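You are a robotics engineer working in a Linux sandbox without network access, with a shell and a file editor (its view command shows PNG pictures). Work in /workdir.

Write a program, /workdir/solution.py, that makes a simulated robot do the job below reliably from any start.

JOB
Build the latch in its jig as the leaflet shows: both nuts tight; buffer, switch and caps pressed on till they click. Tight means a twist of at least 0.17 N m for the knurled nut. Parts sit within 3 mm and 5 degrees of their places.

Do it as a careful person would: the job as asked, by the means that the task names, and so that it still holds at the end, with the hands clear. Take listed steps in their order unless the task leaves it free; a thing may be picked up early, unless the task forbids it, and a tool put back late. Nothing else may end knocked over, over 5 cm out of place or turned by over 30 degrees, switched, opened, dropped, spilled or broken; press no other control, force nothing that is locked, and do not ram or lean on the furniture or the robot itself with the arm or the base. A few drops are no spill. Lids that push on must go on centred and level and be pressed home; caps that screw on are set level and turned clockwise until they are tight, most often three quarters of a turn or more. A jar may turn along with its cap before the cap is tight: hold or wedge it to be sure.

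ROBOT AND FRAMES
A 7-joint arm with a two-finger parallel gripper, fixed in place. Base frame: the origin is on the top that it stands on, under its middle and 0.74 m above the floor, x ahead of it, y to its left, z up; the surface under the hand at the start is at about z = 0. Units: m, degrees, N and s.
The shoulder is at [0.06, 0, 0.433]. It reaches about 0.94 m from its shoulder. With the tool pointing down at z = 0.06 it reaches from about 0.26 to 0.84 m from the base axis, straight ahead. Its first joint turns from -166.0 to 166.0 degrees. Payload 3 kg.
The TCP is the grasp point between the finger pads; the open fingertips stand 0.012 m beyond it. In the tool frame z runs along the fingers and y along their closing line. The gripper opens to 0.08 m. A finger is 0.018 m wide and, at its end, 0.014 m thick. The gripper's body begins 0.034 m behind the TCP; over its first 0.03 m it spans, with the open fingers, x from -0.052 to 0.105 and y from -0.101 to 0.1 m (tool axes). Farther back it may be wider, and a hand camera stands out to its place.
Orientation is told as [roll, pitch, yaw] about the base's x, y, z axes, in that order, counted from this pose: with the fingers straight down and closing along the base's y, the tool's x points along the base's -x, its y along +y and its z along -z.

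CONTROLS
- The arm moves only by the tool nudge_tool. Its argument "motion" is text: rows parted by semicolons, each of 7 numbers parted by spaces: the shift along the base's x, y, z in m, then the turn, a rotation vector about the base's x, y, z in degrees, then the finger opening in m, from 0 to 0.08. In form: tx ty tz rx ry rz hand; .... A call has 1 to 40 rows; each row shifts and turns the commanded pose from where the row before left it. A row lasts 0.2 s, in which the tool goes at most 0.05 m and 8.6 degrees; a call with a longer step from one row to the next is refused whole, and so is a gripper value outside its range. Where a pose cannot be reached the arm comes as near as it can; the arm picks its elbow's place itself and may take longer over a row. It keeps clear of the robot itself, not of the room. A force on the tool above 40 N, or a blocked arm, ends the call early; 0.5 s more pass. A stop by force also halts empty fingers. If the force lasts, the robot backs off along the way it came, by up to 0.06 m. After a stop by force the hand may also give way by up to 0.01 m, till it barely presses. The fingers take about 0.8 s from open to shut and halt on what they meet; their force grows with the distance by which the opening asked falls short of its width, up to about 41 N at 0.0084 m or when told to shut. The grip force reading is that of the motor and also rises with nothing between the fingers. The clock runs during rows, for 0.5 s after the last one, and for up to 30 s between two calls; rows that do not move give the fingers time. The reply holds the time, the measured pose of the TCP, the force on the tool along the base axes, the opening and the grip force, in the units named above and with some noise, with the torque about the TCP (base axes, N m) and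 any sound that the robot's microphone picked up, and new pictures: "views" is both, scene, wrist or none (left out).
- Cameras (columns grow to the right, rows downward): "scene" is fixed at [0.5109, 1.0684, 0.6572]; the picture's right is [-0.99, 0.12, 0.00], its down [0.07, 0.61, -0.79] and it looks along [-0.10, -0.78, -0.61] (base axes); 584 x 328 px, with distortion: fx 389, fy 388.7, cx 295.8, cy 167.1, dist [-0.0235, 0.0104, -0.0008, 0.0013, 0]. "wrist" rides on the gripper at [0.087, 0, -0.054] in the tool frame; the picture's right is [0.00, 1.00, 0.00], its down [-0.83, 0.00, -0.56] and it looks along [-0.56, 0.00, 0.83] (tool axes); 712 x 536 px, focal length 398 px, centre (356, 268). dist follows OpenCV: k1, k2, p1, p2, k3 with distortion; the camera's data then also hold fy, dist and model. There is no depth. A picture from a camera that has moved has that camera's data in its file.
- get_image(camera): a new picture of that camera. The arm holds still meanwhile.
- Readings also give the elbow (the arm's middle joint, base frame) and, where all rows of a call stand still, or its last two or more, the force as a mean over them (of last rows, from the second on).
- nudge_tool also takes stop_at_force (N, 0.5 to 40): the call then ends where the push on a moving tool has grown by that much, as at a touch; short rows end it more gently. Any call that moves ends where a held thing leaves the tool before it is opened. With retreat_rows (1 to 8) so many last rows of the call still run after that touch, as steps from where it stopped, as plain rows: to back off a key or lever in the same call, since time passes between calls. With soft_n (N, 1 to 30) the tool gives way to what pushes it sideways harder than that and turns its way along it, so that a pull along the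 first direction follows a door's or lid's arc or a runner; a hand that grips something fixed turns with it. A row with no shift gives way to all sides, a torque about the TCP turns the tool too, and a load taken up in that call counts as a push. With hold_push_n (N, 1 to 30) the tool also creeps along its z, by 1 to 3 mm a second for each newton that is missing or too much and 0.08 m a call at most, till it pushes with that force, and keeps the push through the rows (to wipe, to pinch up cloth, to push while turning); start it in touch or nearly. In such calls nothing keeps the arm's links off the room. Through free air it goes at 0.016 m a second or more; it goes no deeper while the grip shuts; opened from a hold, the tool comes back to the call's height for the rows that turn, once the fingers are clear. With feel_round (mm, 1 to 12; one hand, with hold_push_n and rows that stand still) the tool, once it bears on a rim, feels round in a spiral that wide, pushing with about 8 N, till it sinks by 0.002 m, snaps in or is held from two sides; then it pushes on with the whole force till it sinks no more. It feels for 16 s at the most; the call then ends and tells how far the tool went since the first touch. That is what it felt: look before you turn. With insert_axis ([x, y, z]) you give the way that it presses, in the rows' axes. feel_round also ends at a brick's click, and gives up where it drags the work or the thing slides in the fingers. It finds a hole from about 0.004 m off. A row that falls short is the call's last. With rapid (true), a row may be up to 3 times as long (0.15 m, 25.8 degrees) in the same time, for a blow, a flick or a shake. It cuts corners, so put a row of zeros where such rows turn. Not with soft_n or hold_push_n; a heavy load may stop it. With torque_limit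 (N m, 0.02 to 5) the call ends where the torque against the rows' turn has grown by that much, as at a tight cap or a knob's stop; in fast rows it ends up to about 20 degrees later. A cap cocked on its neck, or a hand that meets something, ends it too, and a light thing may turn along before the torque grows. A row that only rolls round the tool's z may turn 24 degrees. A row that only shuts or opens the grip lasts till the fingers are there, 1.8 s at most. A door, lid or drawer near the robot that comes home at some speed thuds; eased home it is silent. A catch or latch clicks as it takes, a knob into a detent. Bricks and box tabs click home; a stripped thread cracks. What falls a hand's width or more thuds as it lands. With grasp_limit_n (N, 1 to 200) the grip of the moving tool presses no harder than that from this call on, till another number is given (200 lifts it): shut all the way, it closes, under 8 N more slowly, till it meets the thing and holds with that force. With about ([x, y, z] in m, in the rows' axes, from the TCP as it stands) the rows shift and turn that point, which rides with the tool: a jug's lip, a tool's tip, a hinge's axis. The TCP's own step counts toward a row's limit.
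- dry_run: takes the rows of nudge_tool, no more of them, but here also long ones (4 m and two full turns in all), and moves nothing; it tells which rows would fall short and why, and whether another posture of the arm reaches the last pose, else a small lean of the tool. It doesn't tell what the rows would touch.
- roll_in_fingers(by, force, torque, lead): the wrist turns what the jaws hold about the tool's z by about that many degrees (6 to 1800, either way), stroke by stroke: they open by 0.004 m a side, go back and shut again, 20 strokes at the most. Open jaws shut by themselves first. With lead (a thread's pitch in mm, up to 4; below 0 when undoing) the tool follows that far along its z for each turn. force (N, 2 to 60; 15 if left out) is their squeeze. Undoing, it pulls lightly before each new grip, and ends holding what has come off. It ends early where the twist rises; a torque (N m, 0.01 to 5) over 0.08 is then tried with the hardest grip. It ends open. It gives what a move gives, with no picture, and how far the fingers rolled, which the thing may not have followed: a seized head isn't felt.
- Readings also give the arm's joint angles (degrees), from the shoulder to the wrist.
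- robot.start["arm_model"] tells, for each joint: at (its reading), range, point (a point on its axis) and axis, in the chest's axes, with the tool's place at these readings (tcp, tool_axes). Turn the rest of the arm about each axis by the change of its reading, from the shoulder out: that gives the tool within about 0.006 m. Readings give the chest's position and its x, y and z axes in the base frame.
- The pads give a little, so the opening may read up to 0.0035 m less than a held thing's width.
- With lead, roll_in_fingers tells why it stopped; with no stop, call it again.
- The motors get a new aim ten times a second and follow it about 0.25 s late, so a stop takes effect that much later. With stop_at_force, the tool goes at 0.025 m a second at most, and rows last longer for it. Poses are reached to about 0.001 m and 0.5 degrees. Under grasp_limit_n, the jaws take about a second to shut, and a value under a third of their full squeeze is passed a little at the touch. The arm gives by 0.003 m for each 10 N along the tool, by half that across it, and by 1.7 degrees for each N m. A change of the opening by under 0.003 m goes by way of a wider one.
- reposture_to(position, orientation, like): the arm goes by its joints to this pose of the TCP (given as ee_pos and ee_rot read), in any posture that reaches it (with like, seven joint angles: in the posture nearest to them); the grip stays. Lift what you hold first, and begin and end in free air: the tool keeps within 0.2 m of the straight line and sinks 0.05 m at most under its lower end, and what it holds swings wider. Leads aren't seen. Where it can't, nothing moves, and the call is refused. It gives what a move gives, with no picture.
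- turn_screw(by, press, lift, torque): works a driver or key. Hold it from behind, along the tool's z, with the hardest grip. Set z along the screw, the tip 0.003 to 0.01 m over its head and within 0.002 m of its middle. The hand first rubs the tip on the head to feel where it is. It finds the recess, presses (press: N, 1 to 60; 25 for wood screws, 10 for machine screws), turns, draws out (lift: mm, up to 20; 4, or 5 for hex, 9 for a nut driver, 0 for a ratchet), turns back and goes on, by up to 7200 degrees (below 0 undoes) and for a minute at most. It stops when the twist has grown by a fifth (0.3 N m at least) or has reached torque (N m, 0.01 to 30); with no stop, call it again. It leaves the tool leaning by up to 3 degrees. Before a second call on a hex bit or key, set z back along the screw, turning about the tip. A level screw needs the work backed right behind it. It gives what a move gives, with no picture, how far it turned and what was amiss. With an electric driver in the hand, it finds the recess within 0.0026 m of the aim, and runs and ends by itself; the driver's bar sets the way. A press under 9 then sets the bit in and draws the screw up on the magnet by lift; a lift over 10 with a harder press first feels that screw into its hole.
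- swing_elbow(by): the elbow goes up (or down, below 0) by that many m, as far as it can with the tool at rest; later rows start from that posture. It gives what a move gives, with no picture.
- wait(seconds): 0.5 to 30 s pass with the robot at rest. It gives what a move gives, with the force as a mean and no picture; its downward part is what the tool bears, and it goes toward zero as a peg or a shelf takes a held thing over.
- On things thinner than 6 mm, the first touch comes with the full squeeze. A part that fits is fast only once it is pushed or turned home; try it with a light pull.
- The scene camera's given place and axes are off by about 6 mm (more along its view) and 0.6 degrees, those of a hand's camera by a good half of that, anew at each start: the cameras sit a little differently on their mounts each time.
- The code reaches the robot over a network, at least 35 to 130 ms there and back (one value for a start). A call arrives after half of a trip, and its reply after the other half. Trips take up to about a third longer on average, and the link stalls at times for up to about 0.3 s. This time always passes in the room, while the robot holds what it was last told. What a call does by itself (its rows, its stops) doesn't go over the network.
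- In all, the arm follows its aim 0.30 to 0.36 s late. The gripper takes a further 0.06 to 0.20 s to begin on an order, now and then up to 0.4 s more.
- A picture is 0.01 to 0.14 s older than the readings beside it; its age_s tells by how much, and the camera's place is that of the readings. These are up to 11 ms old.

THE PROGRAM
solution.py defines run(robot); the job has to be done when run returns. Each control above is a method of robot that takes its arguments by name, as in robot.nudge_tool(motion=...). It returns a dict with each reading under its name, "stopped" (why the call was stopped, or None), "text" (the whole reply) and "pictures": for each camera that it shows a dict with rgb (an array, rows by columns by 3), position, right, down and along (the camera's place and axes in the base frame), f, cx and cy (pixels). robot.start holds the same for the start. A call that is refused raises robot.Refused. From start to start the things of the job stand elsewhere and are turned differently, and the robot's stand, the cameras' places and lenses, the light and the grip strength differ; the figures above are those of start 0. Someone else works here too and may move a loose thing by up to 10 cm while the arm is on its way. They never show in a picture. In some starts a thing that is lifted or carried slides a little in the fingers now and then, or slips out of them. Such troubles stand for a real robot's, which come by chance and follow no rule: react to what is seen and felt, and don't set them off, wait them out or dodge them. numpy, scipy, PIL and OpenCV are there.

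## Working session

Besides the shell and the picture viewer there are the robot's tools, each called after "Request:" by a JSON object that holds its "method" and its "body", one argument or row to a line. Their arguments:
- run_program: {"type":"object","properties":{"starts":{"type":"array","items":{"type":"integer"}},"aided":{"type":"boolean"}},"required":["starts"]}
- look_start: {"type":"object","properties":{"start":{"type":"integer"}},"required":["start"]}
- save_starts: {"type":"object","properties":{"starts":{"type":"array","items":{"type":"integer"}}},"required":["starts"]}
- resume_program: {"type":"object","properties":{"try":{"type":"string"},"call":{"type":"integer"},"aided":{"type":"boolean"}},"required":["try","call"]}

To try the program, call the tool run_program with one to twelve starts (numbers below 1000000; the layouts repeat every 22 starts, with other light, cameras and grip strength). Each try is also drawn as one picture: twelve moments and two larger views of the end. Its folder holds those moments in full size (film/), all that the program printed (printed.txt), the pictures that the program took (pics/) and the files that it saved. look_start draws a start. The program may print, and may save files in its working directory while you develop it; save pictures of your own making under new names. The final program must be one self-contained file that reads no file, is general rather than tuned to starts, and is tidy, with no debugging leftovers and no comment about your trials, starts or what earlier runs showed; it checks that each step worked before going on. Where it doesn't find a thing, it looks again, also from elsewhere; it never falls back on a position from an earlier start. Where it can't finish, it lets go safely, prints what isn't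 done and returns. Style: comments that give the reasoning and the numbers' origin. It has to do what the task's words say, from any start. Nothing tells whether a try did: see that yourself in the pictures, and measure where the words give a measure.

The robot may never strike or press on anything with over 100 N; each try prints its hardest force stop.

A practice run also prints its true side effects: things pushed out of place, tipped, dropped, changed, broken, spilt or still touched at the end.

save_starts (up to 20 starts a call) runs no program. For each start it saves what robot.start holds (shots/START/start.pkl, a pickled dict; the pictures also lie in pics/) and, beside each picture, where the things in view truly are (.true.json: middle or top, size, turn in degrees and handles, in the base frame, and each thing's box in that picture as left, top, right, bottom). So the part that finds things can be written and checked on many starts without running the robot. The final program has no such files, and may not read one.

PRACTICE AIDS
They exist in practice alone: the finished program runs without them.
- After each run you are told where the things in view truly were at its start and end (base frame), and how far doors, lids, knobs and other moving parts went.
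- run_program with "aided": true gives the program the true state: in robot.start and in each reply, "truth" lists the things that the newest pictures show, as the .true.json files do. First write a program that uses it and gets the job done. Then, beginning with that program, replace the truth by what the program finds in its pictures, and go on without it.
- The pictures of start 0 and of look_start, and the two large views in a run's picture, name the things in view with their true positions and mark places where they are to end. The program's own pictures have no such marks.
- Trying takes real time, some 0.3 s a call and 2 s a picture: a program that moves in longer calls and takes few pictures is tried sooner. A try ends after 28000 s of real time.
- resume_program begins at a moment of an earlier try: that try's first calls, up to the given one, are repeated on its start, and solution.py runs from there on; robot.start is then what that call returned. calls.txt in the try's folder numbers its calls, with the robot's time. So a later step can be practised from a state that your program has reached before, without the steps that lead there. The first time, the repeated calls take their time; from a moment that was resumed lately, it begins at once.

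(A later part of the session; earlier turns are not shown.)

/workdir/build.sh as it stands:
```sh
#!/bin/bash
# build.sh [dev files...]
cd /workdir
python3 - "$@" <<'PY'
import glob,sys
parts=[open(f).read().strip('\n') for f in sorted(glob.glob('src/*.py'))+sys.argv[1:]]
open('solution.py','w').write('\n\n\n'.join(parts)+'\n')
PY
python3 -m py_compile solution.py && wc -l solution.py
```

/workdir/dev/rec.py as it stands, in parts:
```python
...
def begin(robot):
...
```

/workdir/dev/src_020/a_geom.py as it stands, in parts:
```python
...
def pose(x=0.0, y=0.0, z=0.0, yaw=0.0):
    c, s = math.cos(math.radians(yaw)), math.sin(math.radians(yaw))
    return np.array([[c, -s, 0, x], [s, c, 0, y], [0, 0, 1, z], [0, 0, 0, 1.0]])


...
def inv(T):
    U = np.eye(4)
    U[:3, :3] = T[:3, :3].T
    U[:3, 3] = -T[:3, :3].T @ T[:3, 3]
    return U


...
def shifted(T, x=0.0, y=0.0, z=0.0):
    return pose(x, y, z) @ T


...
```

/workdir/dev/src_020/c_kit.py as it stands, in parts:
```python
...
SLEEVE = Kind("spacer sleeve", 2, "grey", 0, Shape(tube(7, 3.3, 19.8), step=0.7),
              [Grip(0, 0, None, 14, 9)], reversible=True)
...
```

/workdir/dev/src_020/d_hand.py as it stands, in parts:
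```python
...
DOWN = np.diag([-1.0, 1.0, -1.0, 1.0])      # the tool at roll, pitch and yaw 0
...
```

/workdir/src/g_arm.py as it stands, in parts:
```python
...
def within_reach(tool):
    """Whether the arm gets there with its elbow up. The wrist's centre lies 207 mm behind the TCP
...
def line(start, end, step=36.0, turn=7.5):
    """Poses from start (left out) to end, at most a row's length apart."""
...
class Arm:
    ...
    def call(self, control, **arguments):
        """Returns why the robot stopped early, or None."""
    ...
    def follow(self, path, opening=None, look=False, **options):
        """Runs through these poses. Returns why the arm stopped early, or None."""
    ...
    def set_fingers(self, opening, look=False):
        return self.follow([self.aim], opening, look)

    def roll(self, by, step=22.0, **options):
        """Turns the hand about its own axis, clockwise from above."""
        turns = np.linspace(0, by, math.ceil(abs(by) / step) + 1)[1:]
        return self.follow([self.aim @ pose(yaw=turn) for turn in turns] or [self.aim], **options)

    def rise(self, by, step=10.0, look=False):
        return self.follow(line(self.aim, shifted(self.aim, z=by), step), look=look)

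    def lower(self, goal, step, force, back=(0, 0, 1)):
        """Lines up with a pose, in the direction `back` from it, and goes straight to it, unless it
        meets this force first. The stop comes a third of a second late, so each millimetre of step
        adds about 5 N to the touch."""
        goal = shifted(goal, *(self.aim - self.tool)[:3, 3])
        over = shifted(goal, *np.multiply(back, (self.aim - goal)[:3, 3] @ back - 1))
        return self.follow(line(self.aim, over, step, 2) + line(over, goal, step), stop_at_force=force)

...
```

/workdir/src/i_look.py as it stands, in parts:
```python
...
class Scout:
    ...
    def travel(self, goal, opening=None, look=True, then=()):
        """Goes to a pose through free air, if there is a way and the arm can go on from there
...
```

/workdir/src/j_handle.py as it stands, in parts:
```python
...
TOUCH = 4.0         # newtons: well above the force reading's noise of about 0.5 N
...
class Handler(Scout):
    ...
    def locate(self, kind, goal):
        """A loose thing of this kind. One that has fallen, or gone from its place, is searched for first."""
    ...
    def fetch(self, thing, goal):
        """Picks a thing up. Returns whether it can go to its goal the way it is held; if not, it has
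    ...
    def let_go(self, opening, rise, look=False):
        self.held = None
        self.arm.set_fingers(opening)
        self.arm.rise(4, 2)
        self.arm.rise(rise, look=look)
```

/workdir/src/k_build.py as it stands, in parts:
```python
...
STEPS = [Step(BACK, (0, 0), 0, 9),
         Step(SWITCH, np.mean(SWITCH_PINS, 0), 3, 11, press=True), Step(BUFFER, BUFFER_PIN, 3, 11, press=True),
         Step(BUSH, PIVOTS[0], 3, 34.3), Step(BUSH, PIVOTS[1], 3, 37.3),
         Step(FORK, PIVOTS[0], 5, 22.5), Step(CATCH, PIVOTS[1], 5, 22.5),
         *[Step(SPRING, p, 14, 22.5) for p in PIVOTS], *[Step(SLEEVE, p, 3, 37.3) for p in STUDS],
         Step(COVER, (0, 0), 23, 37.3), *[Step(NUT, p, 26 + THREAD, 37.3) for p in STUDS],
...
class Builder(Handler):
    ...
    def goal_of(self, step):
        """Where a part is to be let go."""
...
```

```bash
cd /workdir; cat > dev/x_pop.py <<'E'
def run(robot):
    s=begin(robot);arm,room=s.arm,s.room
    plate=room.fitted[0].at
    def repress():
        tool=plate@pose(-2,14,18.1+12,90)@DOWN
        if not within_reach(tool): tool=tool@pose(yaw=180)
        arm.clicked=False
        s.travel(shifted(tool,z=35),0,look=False);arm.lower(shifted(tool,z=-3),1,TOUCH);print('  repress',arm.clicked);arm.rise(30)
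    repress()
    for ang,tip,shut,extra in ((170,16.2,0,4),(170,16.2,14,4),(170,16.2,0,2.5),(170,19,0,4),(10,16.2,0,4),(170,16.2,0,4)):
        tool=plate@pose(30,6,tip+12,ang-90)@DOWN
        if not within_reach(tool): tool=tool@pose(yaw=180)
        s.travel(shifted(tool,z=30),23,look=False);arm.lower(tool,2,TOUCH)
        out=[]
        for i in range(5):
            arm.set_fingers(shut);a='pop' in arm.reply['text'];w=arm.width;t=arm.reply['time']
            arm.set_fingers(w+extra);b='pop' in arm.reply['text']
            out.append((round(w,1),round(arm.reply['time']-t,1),'POPshut'*a,'POP'*b))
            if a or b: break
        print(ang,tip,shut,extra,(inv(plate)@arm.tool)[:3,3],out)
        arm.rise(30)
        if a or b: repress()
E
./build.sh dev/rec.py dev/state.py dev/x_pop.py
```

```text
2162 solution.py
```

Request:
{"method": "resume_program", "body": {
  "try": "021_start38",
  "call": 217
}}

```text
start 38: the program ran to its end; ended at 637 s after 72 calls; force stops 0; side effects: none; picture: runs/026_start38/film.png
truly, at the start (base frame, m): back plate middle [0.193, 0.105, 0.019], turned 140.0 degrees; forked claw middle [0.371, -0.367, 0.005], turned 146.0 degrees; pawl middle [0.556, -0.204, 0.014], turned -16.0 degrees; flanged bush middle [0.429, 0.057, 0.01], turned 23.0 degrees; coil spring middle [0.308, 0.041, 0.004], turned -105.0 degrees; spacer sleeve middle [0.463, 0.017, 0.01], turned 46.0 degrees; flanged bush middle [0.496, -0.013, 0.01], turned 140.0 degrees; coil spring middle [0.236, -0.147, 0.004], turned 123.0 degrees; spacer sleeve middle [0.281, -0.091, 0.01], turned 31.0 degrees; cover plate middle [0.542, -0.454, 0.01], turned 81.0 degrees; release lever middle [0.644, -0.248, 0.011], turned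 166.0 degrees; rubber buffer middle [0.32, 0.119, 0.008], turned 74.0 degrees; sensor switch middle [0.535, -0.081, 0.008], turned 76.0 degrees; knurled nut middle [0.6, -0.115, 0.008], turned 138.0 degrees; push cap middle [0.338, -0.218, 0.007], turned -171.0 degrees; knurled nut middle [0.78, -0.407, 0.008], turned 116.0 degrees
truly, at the end (base frame, m): back plate middle [0.41, -0.084, 0.039], turned -45.0 degrees; forked claw middle [0.395, -0.077, 0.029], turned -43.0 degrees; pawl middle [0.429, -0.101, 0.039], turned -49.0 degrees; flanged bush middle [0.435, -0.102, 0.033], turned -11.0 degrees; coil spring middle [0.435, -0.102, 0.038], turned -78.0 degrees; spacer sleeve middle [0.463, 0.017, 0.01], turned 46.0 degrees; flanged bush middle [0.391, -0.063, 0.033], turned -148.0 degrees; coil spring middle [0.391, -0.063, 0.039], turned 166.0 degrees; spacer sleeve middle [0.281, -0.091, 0.01], turned 31.0 degrees; cover plate middle [0.542, -0.454, 0.01], turned 81.0 degrees; release lever middle [0.644, -0.248, 0.011], turned 166.0 degrees; rubber buffer middle [0.419, -0.07, 0.031], turned 38.0 degrees; sensor switch middle [0.358, -0.057, 0.031], turned -44.0 degrees; knurled nut middle [0.6, -0.115, 0.008], turned 138.0 degrees; push cap middle [0.338, -0.218, 0.007], turned -171.0 degrees; knurled nut middle [0.78, -0.407, 0.008], turned 116.0 degrees
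  repress True
170 16.2 0 4 [30.16  5.1  28.2 ] [(17.7, 1.5, '', 'POP')]
  repress True
170 16.2 14 4 [29.94  5.17 27.9 ] [(18.5, 1.3, '', 'POP')]
  repress True
170 16.2 0 2.5 [29.87  6.93 27.9 ] [(18.5, 1.8, '', 'POP')]
  repress True
170 19 0 4 [30.3   6.51 31.2 ] [(17.6, 1.6, '', ''), (17.8, 1.6, '', ''), (17.9, 1.4, '', ''), (17.8, 1.6, '', ''), (17.8, 1.3, '', '')]
10 16.2 0 4 [29.66  6.58 27.3 ] [(18.0, 1.6, '', ''), (18.0, 1.6, '', ''), (17.9, 1.6, '', ''), (18.0, 1.6, '', ''), (18.0, 1.6, '', '')]
170 16.2 0 4 [30.23  5.73 28.7 ] [(18.0, 1.6, '', 'POP')]
  repress True
```

```bash
cd /workdir; cat > dev/x_over.py <<'E'
def run(robot):
    s=begin(robot);arm,room=s.arm,s.room
    step=STEPS[9];goal=s.goal_of(step)
    for _ in range(3):
        if s.fetch(s.locate(SLEEVE,goal),goal): break
    w=arm.width
    tool=room.jig@pose(92,-(51.85+14.3+7+14),21,0)@DOWN
    s.travel(shifted(tool,z=40),look=False)
    out=-room.jig[:3,1]
    arm.follow(line(arm.aim,tool,5)+[tool]*2)
    X=lambda:(arm.tool[:3,3]-room.jig[:3,3])@out-51.85-14.3-6.6
    d=-out*0.00002
    def rows(ws): return '; '.join(f'{d[0]:.6f} {d[1]:.6f} 0 0 0 0 {x/1000:.5f}' for x in ws)
    for name,ws in (('+4',[17.2]*8),('+10',[23.2]*8),('+2',[15.2]*8),('ramp',list(np.linspace(6,17.2,16))+[17.2]*5),('two',None),('limit',None)):
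      res=[]
      for g in (13,10,8,7,6,5,4,3):
        if name=='+10' and g<6: break
        arm.follow([shifted(arm.aim,*(out*(g-X())))]*3);gap=X()
        if name=='two': arm.set_fingers(12.5)
        if name=='limit': arm.follow([arm.aim]*3,grasp_limit_n=3)
        arm.opening=(ws or [17.2])[-1];t=arm.reply['time']
        st=arm.call('nudge_tool',motion=rows(ws or [17.2]*8),stop_at_force=3.5)
        res.append((round(gap,1),round(arm.width,1),'HIT' if st else ''))
        arm.set_fingers(0)
        if name=='limit': arm.follow([arm.aim],grasp_limit_n=200)
        if st: break
      print(name,res)
    s.let_go(20,40)
E
./build.sh dev/rec.py dev/state.py dev/x_over.py
```

```text
2168 solution.py
```

Request:
{"method": "resume_program", "body": {
  "try": "021_start38",
  "call": 217
}}

```text
start 38: the program ran to its end; ended at 746 s after 139 calls; force stops 0; side effects: none; picture: runs/027_start38/film.png
truly, at the start (base frame, m): back plate middle [0.193, 0.105, 0.019], turned 140.0 degrees; forked claw middle [0.371, -0.367, 0.005], turned 146.0 degrees; pawl middle [0.556, -0.204, 0.014], turned -16.0 degrees; flanged bush middle [0.429, 0.057, 0.01], turned 23.0 degrees; coil spring middle [0.308, 0.041, 0.004], turned -105.0 degrees; spacer sleeve middle [0.463, 0.017, 0.01], turned 46.0 degrees; flanged bush middle [0.496, -0.013, 0.01], turned 140.0 degrees; coil spring middle [0.236, -0.147, 0.004], turned 123.0 degrees; spacer sleeve middle [0.281, -0.091, 0.01], turned 31.0 degrees; cover plate middle [0.542, -0.454, 0.01], turned 81.0 degrees; release lever middle [0.644, -0.248, 0.011], turned 166.0 degrees; rubber buffer middle [0.32, 0.119, 0.008], turned 74.0 degrees; sensor switch middle [0.535, -0.081, 0.008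], turned 76.0 degrees; knurled nut middle [0.6, -0.115, 0.008], turned 138.0 degrees; push cap middle [0.338, -0.218, 0.007], turned -171.0 degrees; knurled nut middle [0.78, -0.407, 0.008], turned 116.0 degrees
truly, at the end (base frame, m): back plate middle [0.41, -0.084, 0.039], turned -45.0 degrees; forked claw middle [0.395, -0.077, 0.029], turned -43.0 degrees; pawl middle [0.429, -0.101, 0.039], turned -49.0 degrees; coil spring middle [0.436, -0.102, 0.038], turned -79.0 degrees; spacer sleeve middle [0.463, 0.017, 0.01], turned 46.0 degrees; coil spring middle [0.392, -0.063, 0.039], turned 166.0 degrees; spacer sleeve middle [0.419, -0.205, 0.01], turned -43.0 degrees; cover plate middle [0.542, -0.454, 0.01], turned 81.0 degrees; release lever middle [0.644, -0.248, 0.011], turned 166.0 degrees; sensor switch middle [0.359, -0.057, 0.031], turned -44.0 degrees; knurled nut middle [0.6, -0.115, 0.008], turned 138.0 degrees; push cap middle [0.338, -0.218, 0.007], turned -171.0 degrees; knurled nut middle [0.78, -0.407, 0.008], turned 116.0 degrees; push cap middle [0.215, -0.041, 0.007], turned -22.0 degrees; leaflet middle [0.661, 0.079, 0.133], turned -34.0 degrees
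+4 [(13.4, 17.1, ''), (10.3, 17.3, ''), (7.2, 17.3, ''), (7.2, 17.3, ''), (6.2, 17.4, ''), (5.0, 17.4, ''), (2.9, 17.4, 'HIT')]
+10 [(12.7, 23.3, ''), (9.8, 23.1, ''), (8.9, 23.4, ''), (7.6, 23.3, ''), (5.4, 23.3, '')]
+2 [(13.2, 15.3, ''), (10.5, 14.7, ''), (7.4, 15.5, ''), (7.4, 14.8, ''), (6.6, 14.4, ''), (4.7, 15.3, 'HIT')]
ramp [(12.3, 17.0, ''), (9.1, 17.2, ''), (8.4, 17.2, ''), (6.4, 15.0, 'HIT')]
two [(13.7, 16.8, ''), (9.6, 16.9, ''), (8.9, 16.8, ''), (6.9, 17.0, 'HIT')]
limit [(12.7, 16.7, ''), (9.6, 16.9, ''), (7.9, 18.0, ''), (6.9, 16.6, ''), (5.7, 16.6, ''), (5.7, 20.0, 'HIT')]
```

```bash
cd /workdir; cat > dev/x_over.py <<'E'
def run(robot):
    s=begin(robot);arm,room=s.arm,s.room
    step=STEPS[9];goal=s.goal_of(step)
    for _ in range(3):
        if s.fetch(s.locate(SLEEVE,goal),goal): break
    tool=room.jig@pose(92,-(51.85+14.3+7+20),21,0)@DOWN
    s.travel(shifted(tool,z=40),look=False)
    arm.follow(line(arm.aim,tool,5)+[tool]*2)
    sign=1
    for extra in (2,4,5,6,7,10):
        res=[]
        for rep in range(4):
            w=arm.width;t=arm.reply['time'];arm.opening=13.2+extra;row=[]
            for k in range(2):
                sign=-sign
                arm.roll(sign*6*(1+rep%2),6);row.append((round(arm.reply['time']-t,1),round(arm.width,1)))
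            res.append(row);arm.set_fingers(0)
        print(extra,res)
    s.let_go(20,40)
E
./build.sh dev/rec.py dev/state.py dev/x_over.py
```

```text
2159 solution.py
```

Request:
{"method": "resume_program", "body": {
  "try": "021_start38",
  "call": 217
}}

```text
start 38: the program ran to its end; ended at 647 s after 99 calls; force stops 0; side effects: none; picture: runs/028_start38/film.png
truly, at the start (base frame, m): back plate middle [0.193, 0.105, 0.019], turned 140.0 degrees; forked claw middle [0.371, -0.367, 0.005], turned 146.0 degrees; pawl middle [0.556, -0.204, 0.014], turned -16.0 degrees; flanged bush middle [0.429, 0.057, 0.01], turned 23.0 degrees; coil spring middle [0.308, 0.041, 0.004], turned -105.0 degrees; spacer sleeve middle [0.463, 0.017, 0.01], turned 46.0 degrees; flanged bush middle [0.496, -0.013, 0.01], turned 140.0 degrees; coil spring middle [0.236, -0.147, 0.004], turned 123.0 degrees; spacer sleeve middle [0.281, -0.091, 0.01], turned 31.0 degrees; cover plate middle [0.542, -0.454, 0.01], turned 81.0 degrees; release lever middle [0.644, -0.248, 0.011], turned 166.0 degrees; rubber buffer middle [0.32, 0.119, 0.008], turned 74.0 degrees; sensor switch middle [0.535, -0.081, 0.008], turned 76.0 degrees; knurled nut middle [0.6, -0.115, 0.008], turned 138.0 degrees; push cap middle [0.338, -0.218, 0.007], turned -171.0 degrees; knurled nut middle [0.78, -0.407, 0.008], turned 116.0 degrees
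truly, at the end (base frame, m): back plate middle [0.41, -0.085, 0.039], turned -45.0 degrees; forked claw middle [0.395, -0.077, 0.029], turned -43.0 degrees; pawl middle [0.429, -0.101, 0.039], turned -49.0 degrees; coil spring middle [0.435, -0.102, 0.038], turned -79.0 degrees; spacer sleeve middle [0.463, 0.017, 0.01], turned 46.0 degrees; coil spring middle [0.391, -0.063, 0.039], turned 166.0 degrees; spacer sleeve middle [0.41, -0.217, 0.01], turned -32.0 degrees; cover plate middle [0.542, -0.454, 0.01], turned 81.0 degrees; release lever middle [0.644, -0.248, 0.011], turned 166.0 degrees; knurled nut middle [0.6, -0.115, 0.008], turned 138.0 degrees; push cap middle [0.338, -0.218, 0.007], turned -171.0 degrees; knurled nut middle [0.78, -0.407, 0.008], turned 116.0 degrees; push cap middle [0.215, -0.041, 0.007], turned -22.0 degrees; leaflet middle [0.661, 0.079, 0.133], turned -34.0 degrees
2 [[(1.6, 15.1), (2.6, 15.1)], [(1.8, 14.9), (3.0, 14.9)], [(1.6, 15.4), (2.5, 15.4)], [(1.8, 15.1), (3.0, 15.1)]]
4 [[(1.6, 17.1), (2.6, 17.1)], [(1.1, 17.2), (2.2, 17.2)], [(1.6, 16.9), (2.5, 16.9)], [(1.8, 17.1), (2.9, 17.1)]]
5 [[(1.6, 18.1), (2.5, 18.1)], [(1.8, 18.2), (3.0, 18.2)], [(1.6, 18.2), (2.5, 18.2)], [(1.1, 17.9), (2.3, 17.9)]]
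6 [[(1.6, 19.0), (2.6, 19.0)], [(1.1, 18.8), (2.3, 18.8)], [(1.6, 19.0), (2.6, 19.0)], [(1.3, 19.1), (2.5, 19.1)]]
7 [[(1.6, 20.3), (2.6, 20.3)], [(1.2, 20.2), (2.4, 20.2)], [(1.6, 19.9), (2.5, 19.9)], [(1.1, 20.2), (2.2, 20.2)]]
10 [[(1.6, 23.1), (2.5, 23.1)], [(1.8, 22.9), (2.9, 22.9)], [(1.6, 23.0), (2.5, 23.0)], [(1.8, 22.9), (3.0, 22.9)]]
```

```bash
cd /workdir && ls -la src dev && wc -l src/* && cat build.sh
```

```text
dev:
total 280
drwxr-xr-x 4 agent agent   4096 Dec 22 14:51 .
drwxr-xr-x 9 agent agent   4096 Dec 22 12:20 ..
-rw-r--r-- 1 agent agent   1761 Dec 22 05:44 ba.py
-rw-r--r-- 1 agent agent   2130 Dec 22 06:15 ba2.py
-rw-r--r-- 1 agent agent   3568 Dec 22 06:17 ba3.py
-rw-r--r-- 1 agent agent   1387 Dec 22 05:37 base.py
-rw-r--r-- 1 agent agent    184 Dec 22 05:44 cal0.npy
-rw-r--r-- 1 agent agent    176 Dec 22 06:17 cal0b.npy
-rw-r--r-- 1 agent agent    184 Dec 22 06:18 cal0c.npy
-rw-r--r-- 1 agent agent 145438 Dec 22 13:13 drops020.pkl
-rw-r--r-- 1 agent agent    356 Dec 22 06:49 ed.py
-rw-r--r-- 1 agent agent    929 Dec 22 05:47 ex.py
-rw-r--r-- 1 agent agent   3686 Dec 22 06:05 jigs.pkl
-rw-r--r-- 1 agent agent   1955 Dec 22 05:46 kin.py
-rw-r--r-- 1 agent agent    692 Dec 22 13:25 load.py
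-rw-r--r-- 1 agent agent   3176 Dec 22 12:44 main_data.py
-rw-r--r-- 1 agent agent    365 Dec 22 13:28 main_mech.py
-rw-r--r-- 1 agent agent    795 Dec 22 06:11 main_survey.py
-rw-r--r-- 1 agent agent   3581 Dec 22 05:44 meas.py
-rw-r--r-- 1 agent agent    416 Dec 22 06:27 mk_state.py
-rw-r--r-- 1 agent agent   3433 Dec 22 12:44 rec.py
-rw-r--r-- 1 agent agent   5929 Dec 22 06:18 shapefit.py
drwxr-xr-x 2 agent agent   4096 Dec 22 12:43 src_019
drwxr-xr-x 2 agent agent   4096 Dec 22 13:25 src_020
-rw-r--r-- 1 agent agent   3487 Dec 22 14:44 state.py
-rw-r--r-- 1 agent agent   1511 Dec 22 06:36 t_bias.py
-rw-r--r-- 1 agent agent   2068 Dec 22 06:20 t_find.py
-rw-r--r-- 1 agent agent   1181 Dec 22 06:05 t_jig.py
-rw-r--r-- 1 agent agent   3049 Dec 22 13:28 util.py
-rw-r--r-- 1 agent agent   1220 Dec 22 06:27 x1.py
-rw-r--r-- 1 agent agent   1676 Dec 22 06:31 x2.py
-rw-r--r-- 1 agent agent    860 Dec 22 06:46 x3.py
-rw-r--r-- 1 agent agent    738 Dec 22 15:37 x_over.py
-rw-r--r-- 1 agent agent   1122 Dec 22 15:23 x_pop.py

src:
total 148
drwxr-xr-x 2 agent agent  4096 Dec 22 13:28 .
drwxr-xr-x 9 agent agent  4096 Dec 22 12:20 ..
-rw-r--r-- 1 agent agent  2031 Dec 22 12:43 a_geom.py
-rw-r--r-- 1 agent agent  7695 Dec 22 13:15 b_shape.py
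-rw-r--r-- 1 agent agent  8082 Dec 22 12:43 c_kit.py
-rw-r--r-- 1 agent agent  1857 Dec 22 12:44 d_hand.py
-rw-r--r-- 1 agent agent 12884 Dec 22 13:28 e_view.py
-rw-r--r-- 1 agent agent  8665 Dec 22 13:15 f_find.py
-rw-r--r-- 1 agent agent 10361 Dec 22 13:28 f_stray.py
-rw-r--r-- 1 agent agent  8672 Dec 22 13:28 g_arm.py
-rw-r--r-- 1 agent agent  7995 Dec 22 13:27 h_room.py
-rw-r--r-- 1 agent agent 10169 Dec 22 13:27 i_look.py
-rw-r--r-- 1 agent agent 21264 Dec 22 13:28 j_handle.py
-rw-r--r-- 1 agent agent 12860 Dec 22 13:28 k_build.py
-rw-r--r-- 1 agent agent   424 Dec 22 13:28 l_run.py
    78 src/a_geom.py
   149 src/b_shape.py
   125 src/c_kit.py
    36 src/d_hand.py
   239 src/e_view.py
   153 src/f_find.py
   169 src/f_stray.py
   180 src/g_arm.py
   144 src/h_room.py
   182 src/i_look.py
   345 src/j_handle.py
   238 src/k_build.py
     9 src/l_run.py
  2047 total
#!/bin/bash
# build.sh [dev files...]
cd /workdir
python3 - "$@" <<'PY'
import glob,sys
parts=[open(f).read().strip('\n') for f in sorted(glob.glob('src/*.py'))+sys.argv[1:]]
open('solution.py','w').write('\n\n\n'.join(parts)+'\n')
PY
python3 -m py_compile solution.py && wc -l solution.py
```

```bash
cd /workdir && cat src/a_geom.py src/b_shape.py src/c_kit.py
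```

```text
import itertools
import math

import cv2
import numpy as np
from scipy.spatial import ConvexHull, cKDTree
from scipy.spatial.transform import Rotation

# Lengths are millimetres and angles degrees throughout; only the calls to the robot use metres.
# A pose is a 4 x 4 matrix. Heights count from the bench, which touch puts 0.4 mm over the base's origin.
ORIGIN = np.array([0.0, 0.0, 0.4])


def pose(x=0.0, y=0.0, z=0.0, yaw=0.0):
    c, s = math.cos(math.radians(yaw)), math.sin(math.radians(yaw))
    return np.array([[c, -s, 0, x], [s, c, 0, y], [0, 0, 1, z], [0, 0, 0, 1.0]])


def screw(shift=(0, 0, 0), turn=(0, 0, 0)):
    """The pose with this origin and this rotation vector."""
    T = np.eye(4)
    T[:3, :3] = cv2.Rodrigues(np.radians(np.asarray(turn, float)))[0]
    T[:3, 3] = shift
    return T


def inv(T):
    U = np.eye(4)
    U[:3, :3] = T[:3, :3].T
    U[:3, 3] = -T[:3, :3].T @ T[:3, 3]
    return U


def apply(T, points):
    return np.asarray(points, float) @ T[:3, :3].T + T[:3, 3]


def shifted(T, x=0.0, y=0.0, z=0.0):
    return pose(x, y, z) @ T


def turn_between(A, B):
    """Rotation vector, in the outer frame's axes, that turns pose A into pose B."""
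    return Rotation.from_matrix(B[:3, :3] @ A[:3, :3].T).as_rotvec(degrees=True)


def yaw_of(T):
    return math.degrees(math.atan2(T[1, 0] - T[0, 1], T[0, 0] + T[1, 1]))


def lean_of(T):
    return math.degrees(math.acos(np.clip(T[2, 2], -1, 1)))


def wrap(angle, period=360.0):
    return (angle + period / 2) % period - period / 2


def unit(v):
    v = np.asarray(v, float)
    return v / (np.linalg.norm(v, axis=-1, keepdims=True) + 1e-12)


def heading(angle):
    return np.array([math.cos(math.radians(angle)), math.sin(math.radians(angle)), 0.0])


def arc(x, y, r, start, end, n):
    a = np.radians(np.linspace(start, end, n))
    return list(zip(x + r * np.cos(a), y + r * np.sin(a)))


def hole(x, y, r):
    return arc(x, y, r, 360, 15, 24)


def rectangle(x0, y0, x1, y1):
    return [(x0, y0), (x1, y0), (x1, y1), (x0, y1)]
# ---------------------------------------------------------------------------------------------
# Shapes
# ---------------------------------------------------------------------------------------------

def edge_rows(points, tangent, normal_a, normal_b):
    """Edge samples: place, direction and the normals of the two faces that meet there."""
    return np.hstack([np.broadcast_to(np.asarray(v, float), points.shape)
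                      for v in (points, tangent, normal_a, normal_b)])


class Prism:
    """An outline (counter-clockwise) with holes (clockwise), drawn up from z0 to z1."""

    def __init__(self, z0, z1, *loops):
        self.z0, self.z1 = z0, z1
        self.loops = [np.array(loop, float) for loop in loops]

    def edges(self, step):
        rows = []
        for loop in self.loops:
            sides = np.roll(loop, -1, 0) - loop
            along = np.c_[unit(sides), np.zeros(len(loop))]
            out = np.cross(along, (0, 0, 1))
            for i, (corner, side) in enumerate(zip(loop, sides)):
                n = max(1, round(np.linalg.norm(side) / step))
                xy = corner + side * (np.arange(n)[:, None] + 0.5) / n
                rows.append(edge_rows(np.c_[xy, np.full(n, self.z1)], along[i], (0, 0, 1), out[i]))
                rows.append(edge_rows(np.c_[xy, np.full(n, self.z0)], along[i], (0, 0, -1), out[i]))
                z = np.arange(self.z0 + step, self.z1 - step / 2, step)
                if len(z) and along[i - 1] @ out[i] > 0:
                    rows.append(edge_rows(np.c_[np.tile(corner, (len(z), 1)), z], (0, 0, 1), out[i - 1], out[i]))
        return np.vstack(rows)

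    def faces(self):
        """Lists of loops that together cover the solid in any picture."""
        tops = [np.c_[loop, np.full(len(loop), self.z1)] for loop in self.loops]
        faces = [tops]
        for top in tops:
            foot = top - (0, 0, self.z1 - self.z0)
            faces += [[quad] for quad in np.stack([top, np.roll(top, 1, 0), np.roll(foot, 1, 0), foot], 1)]
        return faces

    def height(self, x, y):
        inside = np.zeros(x.shape, bool)
        for loop in self.loops:
            for (ax, ay), (bx, by) in zip(loop, np.roll(loop, -1, 0)):
                if ay != by:
                    inside ^= ((ay > y) != (by > y)) & (x < ax + (y - ay) * (bx - ax) / (by - ay))
        return inside * self.z1


class Turned:
    """A profile of (radius, z), from the foot's rim upward and then inward, spun about a vertical axis."""

    def __init__(self, x, y, *profile):
        self.centre = np.array([x, y, 0.0])
        self.profile = np.array(profile, float)

    def ring(self, n, phase=0.0):
        a = (np.arange(n) + phase) * 2 * np.pi / n
        return np.c_[np.cos(a), np.sin(a), np.zeros(n)]

    def edges(self, step):
        up = np.array([0, 0, 1.0])
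        runs = unit(np.diff(self.profile, axis=0))
        normals = [(0, -1)] + [(dz, -dr) for dr, dz in runs] + [(0, -1)]
        rows = []
        for (r, z), a, b in zip(self.profile, normals, normals[1:]):
            if r > 0:
                out = self.ring(max(12, round(2 * np.pi * r / step)))
                rows.append(edge_rows(self.centre + r * out + z * up, np.cross(up, out),
                                      a[0] * out + a[1] * up, b[0] * out + b[1] * up))
        out, before, after = self.ring(36), self.ring(36, -0.5), self.ring(36, 0.5)
        for (r0, z0), (r1, z1), (dr, dz) in zip(self.profile, self.profile[1:], runs):
            n = int((z1 - z0) / step)
            for s in (np.arange(n) + 0.5) / max(n, 1):
                rows.append(edge_rows(self.centre + (r0 + s * (r1 - r0)) * out + (z0 + s * (z1 - z0)) * up,
                                      dr * out + dz * up, dz * before - dr * up, dz * after - dr * up))
        return np.vstack(rows)

    def faces(self):
        rings = [self.centre + r * self.ring(16) + (0, 0, z) for r, z in self.profile]
        return [[quad] for a, b in zip(rings, rings[1:])
                for quad in np.stack([a, np.roll(a, 1, 0), np.roll(b, 1, 0), b], 1)]

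    def height(self, x, y):
        r = np.hypot(x - self.centre[0], y - self.centre[1])
        top = np.zeros(r.shape)
        for (r0, z0), (r1, z1) in zip(self.profile, self.profile[1:]):
            if r1 < r0:
                top = np.maximum(top, ((r <= r0) & (r >= r1)) * (z0 + (r - r0) * (z1 - z0) / (r1 - r0)))
        return top


class Shape:
    """A rigid thing with its foot at z = 0: edges to fit, faces to draw, a height map to hide and hit things."""
    CELL = 0.25

    def __init__(self, *solids, step=1.0, marks=(), creases=True):
        self.solids = solids
        rows = np.vstack([solid.edges(step) for solid in solids + tuple(marks)])
        self.points, self.tangent, self.normal_a, self.normal_b = np.hsplit(rows, 4)
        self.sharp = ((self.normal_a * self.normal_b).sum(1) < 0.75) & creases
        self.low, self.high = self.points.min(0), self.points.max(0)
        self.middle = (self.low + self.high) / 2
        self.radius = np.linalg.norm((self.points - self.middle)[:, :2], axis=1).max()
        self.size = np.linalg.norm(self.points - self.middle, axis=1).max()
        self.corner = self.low[:2] - 1
        x, y = np.meshgrid(*[np.arange(a, b + 1, self.CELL) for a, b in zip(self.corner, self.high)])
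        self.top = np.max([solid.height(x, y) for solid in solids], axis=0).astype(np.float32)
        self.area = (self.top > 0).sum() * self.CELL ** 2
        # Points on the edges and the tops, to keep the hand away from.
        tops = np.dstack([x, y, self.top])[::16, ::16].reshape(-1, 3)
        skin = np.vstack([self.points, tops[tops[:, 2] > 0]])
        self.skin = skin[np.unique(np.rint(skin / (1, 1, 3)), axis=0, return_index=True)[1]]
        faces = [face for solid in solids for face in solid.faces()]
        self.vertices = np.vstack([loop for face in faces for loop in face])
        self.hull = self.vertices[ConvexHull(self.vertices).vertices]
        ends = iter(np.cumsum([len(loop) for face in faces for loop in face]))
        self.faces = [[slice(end - len(loop), end) for loop, end in zip(face, ends)] for face in faces]

    def contains(self, points):
        ij = np.rint((points[..., :2] - self.corner) / self.CELL).astype(int)
        i = np.clip(ij[..., 0], 0, self.top.shape[1] - 1)
        j = np.clip(ij[..., 1], 0, self.top.shape[0] - 1)
        return (points[..., 2] > 0) & (points[..., 2] < self.top[j, i])

    def hides(self, points, eye):
        """Which of these points (own frame) the shape hides from the eye."""
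        way = unit(eye - points)
        way[np.abs(way) < 1e-6] = 1e-6
        a, b = (self.low - points) / way, (self.high - points) / way
        enter, leave = np.maximum(np.minimum(a, b).max(1), 0), np.maximum(a, b).min(1)
        hidden = np.zeros(len(points), bool)
        k = np.flatnonzero(leave > enter)
        if len(k):
            t = enter[k, None] + (leave - enter)[k, None] * np.linspace(0, 1, 40)
            hidden[k] = self.contains(points[k, None] + way[k, None] * t[..., None]).any(1)
        return hidden

    def seen_edges(self, eye):
        """Indices of the edge samples that show from the eye (own frame), and which are outlines."""
        sight = eye - self.points
        a, b = (self.normal_a * sight).sum(1) > 0, (self.normal_b * sight).sum(1) > 0
        k = np.flatnonzero((a != b) | (a & self.sharp))
        # Lift the samples off the surface so that the height map's cells do not hide them.
        lifted = self.points[k] + 0.45 * unit(self.normal_a[k] + self.normal_b[k]) + 0.3 * unit(sight[k])
        k = k[~self.hides(lifted, eye)]
        return k, (a != b)[k]
# ---------------------------------------------------------------------------------------------
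# The kit. Sizes are measured from calibrated close views of the parts and by touch, to about 0.2 mm.
# The jig's frame is the leaflet's "from above" picture: x to the right, y away from the label,
# origin on the bench under the jig's middle. A part's own frame is parallel to it when assembled.
# ---------------------------------------------------------------------------------------------

DECK = 20.0                                    # top of the jig
SHEET = 3.0                                    # thickness of both plates and of the lever
DOWELS = [(-45, 19), (57, 15)]                 # locate the back plate on the jig
STRIKER = (-4, -12)
STUDS = [(-61, 9), (60, -13)]
PIVOTS = [(-28, 2), (30, 6)]
BUFFER_PIN = (-4, 17)
SWITCH_PINS = [(-62, -17), (-50, -17)]
PAWL_PIN = (-13, -16)                          # from the pawl's pivot
LEVER_ANGLE = 50.9                             # the line from the pawl's pin through its pivot
LABEL = (-45, -50.15, 45, -37.15)


def pin(x, y, r, z0, z1, chamfer):
    return Turned(x, y, (r, z0), (r, z1 - chamfer), (r - chamfer, z1), (0, z1))


def tube(r, bore, height):
    """Its edges are rounded, so its outlines lie a little inside the true ends."""
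    return Turned(0, 0, (r, 0.2), (r, height - 0.3), (bore, height - 0.3), (bore, 0.2))


def along_lever(points):
    return [tuple(p[:2]) for p in apply(pose(yaw=LEVER_ANGLE), [(x, y, 0) for x, y in points])]


PLATE = (arc(66.8, -22.8, 6, -90, 0, 4) + arc(66.8, 22.8, 6, 0, 90, 4) + arc(-66.8, 22.8, 6, 90, 180, 4)
         + arc(-66.8, -22.8, 6, 180, 270, 4) + [(-15.8, -28.8), (-10.8, -20.8)] + arc(*STRIKER, 6.8, 180, 0, 9)
         + [(2.8, -20.8), (7.8, -28.8)])
CLAW = [(-13.5, -0.2), (-11.6, -9.1), (-2.9, -18.6), (6.3, -25.8), (16.2, -28.8), (35.9, -28.6), (37.7, -25.9),
        (37.9, -20.2), (22.1, -20.2), (18.9, -18.1), (17.5, -13.8), (18.7, -9.9), (21.7, -7.7), (33.0, -7.2),
        (34.6, -5.2), (32.0, 0.8), (17.9, 5.8), (8.8, 11.9), (0.0, 13.8), (-8.8, 9.7)]
PAWL = arc(0, 0, 11.75, 0, 160, 10) + [(-18.1, -13.3), (-26.7, -13.3), (-26.9, -16.6), (-21.9, -21.8),
                                       (-11.2, -21.7), (8.9, -8.1), (15.9, -9.7), (17.7, -4.0)]
LEVER = along_lever(arc(-20.6, 0, 6.2, 98, 262, 9) + arc(0, 0, 9.2, 262, 273, 2)
                    + arc(40.1, 0, 6.9, 273, 447, 9) + arc(0, 0, 9.2, 87, 98, 2))

# The jig's edges are rounded, so only its outlines count, and those lie 0.3 mm inside the block.
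JIG = Shape(Prism(0.3, DECK - 0.3, rectangle(-104.5, -51.55, 104.5, 51.55)), pin(*STRIKER, 4.95, DECK, 37, 1.7),
            *[pin(*p, 3.95, DECK, 29, 1.7) for p in DOWELS],
            marks=[Prism(DECK + 0.35, DECK + 0.4, rectangle(*LABEL))], step=1.5, creases=False)
BOLTS = Shape(*[Turned(x, y, (7.5, DECK), (7.5, DECK + 1.5), (5.8, DECK + 1.5), (5.8, DECK + 7), (0, DECK + 7))
                for x in (-92, 92) for y in (-39, 39)], step=1.5)

# The leaflet is an A3 card (420 mm wide) that leans back on a prop; its frame lies in the middle
# of its lower edge, with y towards the prop.
LEAFLET_WIDTH, LEAFLET_HEIGHT, LEAFLET_LEAN, LEAFLET_DEPTH = 420.0, 268.0, 25.0, 195.0


class Grip:
    """Where the pads take a part, in its own frame."""

    def __init__(self, x, y, angle, width, tip, early=0.0, aside=0.0):
        self.place = np.array([x, y, 0.0])
        self.angle = angle       # of the closing line; None on something round
        self.width = width
        self.tip = tip           # height of the fingertips over the part's foot
        self.early = early       # how far above its seat it may be let go if the fingers lack room
        self.aside = aside       # how far from the pads' middle it is held


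class Kind:
    def __init__(self, name, count, colour, period, shape, grips, spare_grips=(), dark=None, reversible=False):
        self.name, self.count, self.colour, self.shape = name, count, colour, shape
        self.dark = dark                       # tells the two plates apart, which share an outline
        self.period = period                   # degrees after which it looks the same; 0 if round
        self.reversible = reversible           # whether it is the same upside down
        self.grips = list(grips)               # leave room for the fingers in the latch
        self.spare_grips = list(spare_grips)   # only for moving it to a better spot on the bench


BACK = Kind("back plate", 1, "grey", 360, Shape(
    Prism(0, SHEET, PLATE, *[hole(*p, 4.75) for p in DOWELS]), Prism(SHEET, 20.8, rectangle(-35.7, 26.3, 45.6, 28.8)),
    *[pin(*p, 2.9, SHEET, 37.2, 1.0) for p in STUDS],
    pin(*PIVOTS[0], 2.95, SHEET, 34.3, 1.2), pin(*PIVOTS[1], 2.95, SHEET, 37.2, 1.2),
    *[pin(*p, 2.4, SHEET, 10.8, 0.6) for p in SWITCH_PINS + [BUFFER_PIN]], step=1.3),
    [Grip(12, 27.55, 90, SHEET, 5)],
    [Grip(*p, None, 6, 15) for p in PIVOTS], dark=True)
SWITCH = Kind("sensor switch", 1, "blue", 180, Shape(
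    Prism(0.1, 15.9, rectangle(-11.8, -6.3, 11.8, 6.3)),
    *[Prism(15.9, 18.7, rectangle(x - 2, -0.4, x + 2, 0.4)) for x in (-7, 0, 7)], step=0.7),
    [Grip(0, 0, 0, 24, 3)], [Grip(0, 0, 90, 12.6, 3)])
# At the buffer's place a finger only just fits between the plate's wall and the left pivot, off centre.
BUFFER = Kind("rubber buffer", 1, "red", 0,
              Shape(Turned(0, 0, (6.95, 0.3), (6.95, 12.6), (5.45, 15.1), (0, 15.1)), step=0.7),
              [Grip(0, 0, None, 14, 6.5, aside=side) for side in (1.6, -1.6)])
BUSH = Kind("flanged bush", 2, "brass", 0, Shape(
    Turned(0, 0, (10, 0), (10, 2), (6.5, 2), (6.5, 18.5), (5.55, 19.5), (3.3, 19.5), (3.3, 0)), step=0.7),
    [Grip(0, 0, None, 13, 8, early=8)])
# Only the claw's long diagonal leaves room for the fingers, and one of them then stands over a dowel:
# the claw is let go just above its seat, by when it is well on its bush and round the striker.
FORK = Kind("forked claw", 1, "grey", 360, Shape(Prism(0, 8.8, CLAW, hole(0, 0, 7.05))),
            [Grip(13.7, -9.2, 141, 58.8, 2, early=6)],
            [Grip(*place, 2) for place in ((13, -10, 65, 34.6), (10.6, -3, 174, 48.4), (12.7, -12.6, 12, 46),
                                           (19.3, -13, 48, 37.5), (-2.5, -0.2, 60, 32.3), (28.8, -13.1, 84, 33.4),
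                                           (1.1, -9.8, 108, 45.6), (14.9, -6.7, 156, 57.2))])
CATCH = Kind("pawl", 1, "brass", 360, Shape(Prism(0, 8.8, PAWL, hole(0, 0, 7.05)), pin(*PAWL_PIN, 2.45, 8.8, 27, 1.1)),
             [Grip(*PAWL_PIN, None, 5, 14)],
             [Grip(-4.4, -10.6, 36, 43.5, 2), Grip(4.2, 0.1, 108, 25.9, 2), Grip(-8.2, -7.3, 132, 23.1, 2)])
SPRING = Kind("coil spring", 2, "brass", 0, Shape(tube(9.45, 7.1, 8.8), step=0.7),
              [Grip(0, 0, None, 19, 2, early=5)], reversible=True)
SLEEVE = Kind("spacer sleeve", 2, "grey", 0, Shape(tube(7, 3.3, 19.8), step=0.7),
              [Grip(0, 0, None, 14, 9)], reversible=True)
COVER = Kind("cover plate", 1, "grey", 360, Shape(
    Prism(0, SHEET, PLATE, *[hole(*p, 3.95) for p in STUDS + PIVOTS], hole(*np.add(PIVOTS[1], PAWL_PIN), 5.85)),
    Prism(SHEET, 20, rectangle(-22, 26.5, 17.8, 28.8)), step=1.3),
    [Grip(-2, 27.65, 90, SHEET, 5)], [Grip(-2, 27.65, 0, 40, 5)], dark=False)
# A nut is held by its upper half, so that the turning fingers pass over the left pivot.
NUT = Kind("knurled nut", 2, "grey", 0, Shape(
    Turned(0, 0, (8, 0), (8, 5), (12, 5), (12, 14.9), (3.5, 14.9), (3.5, 0)), step=0.8),
    [Grip(0, 0, None, 24, 9)])
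RELEASE = Kind("release lever", 1, "red", 360, Shape(
    Prism(0, SHEET, LEVER, hole(0, 0, 3.85), hole(*PAWL_PIN, 3.4)),
    Prism(SHEET, 20.5, along_lever(rectangle(29.6, -1.3, 44.4, 1.3)))),
    [Grip(*along_lever([(37, 0)])[0], LEVER_ANGLE + 90, SHEET, 5)],
    [Grip(*along_lever([(37, 0)])[0], LEVER_ANGLE, 15, 5)])
CAP = Kind("push cap", 2, "orange", 0,
           Shape(Turned(0, 0, (7.95, 0.3), (7.95, 11.5), (5.9, 14.5), (0, 14.5)), step=0.7), [Grip(0, 0, None, 16, 4)])
KINDS = [BACK, SWITCH, BUFFER, BUSH, FORK, CATCH, SPRING, SLEEVE, COVER, NUT, RELEASE, CAP]
```

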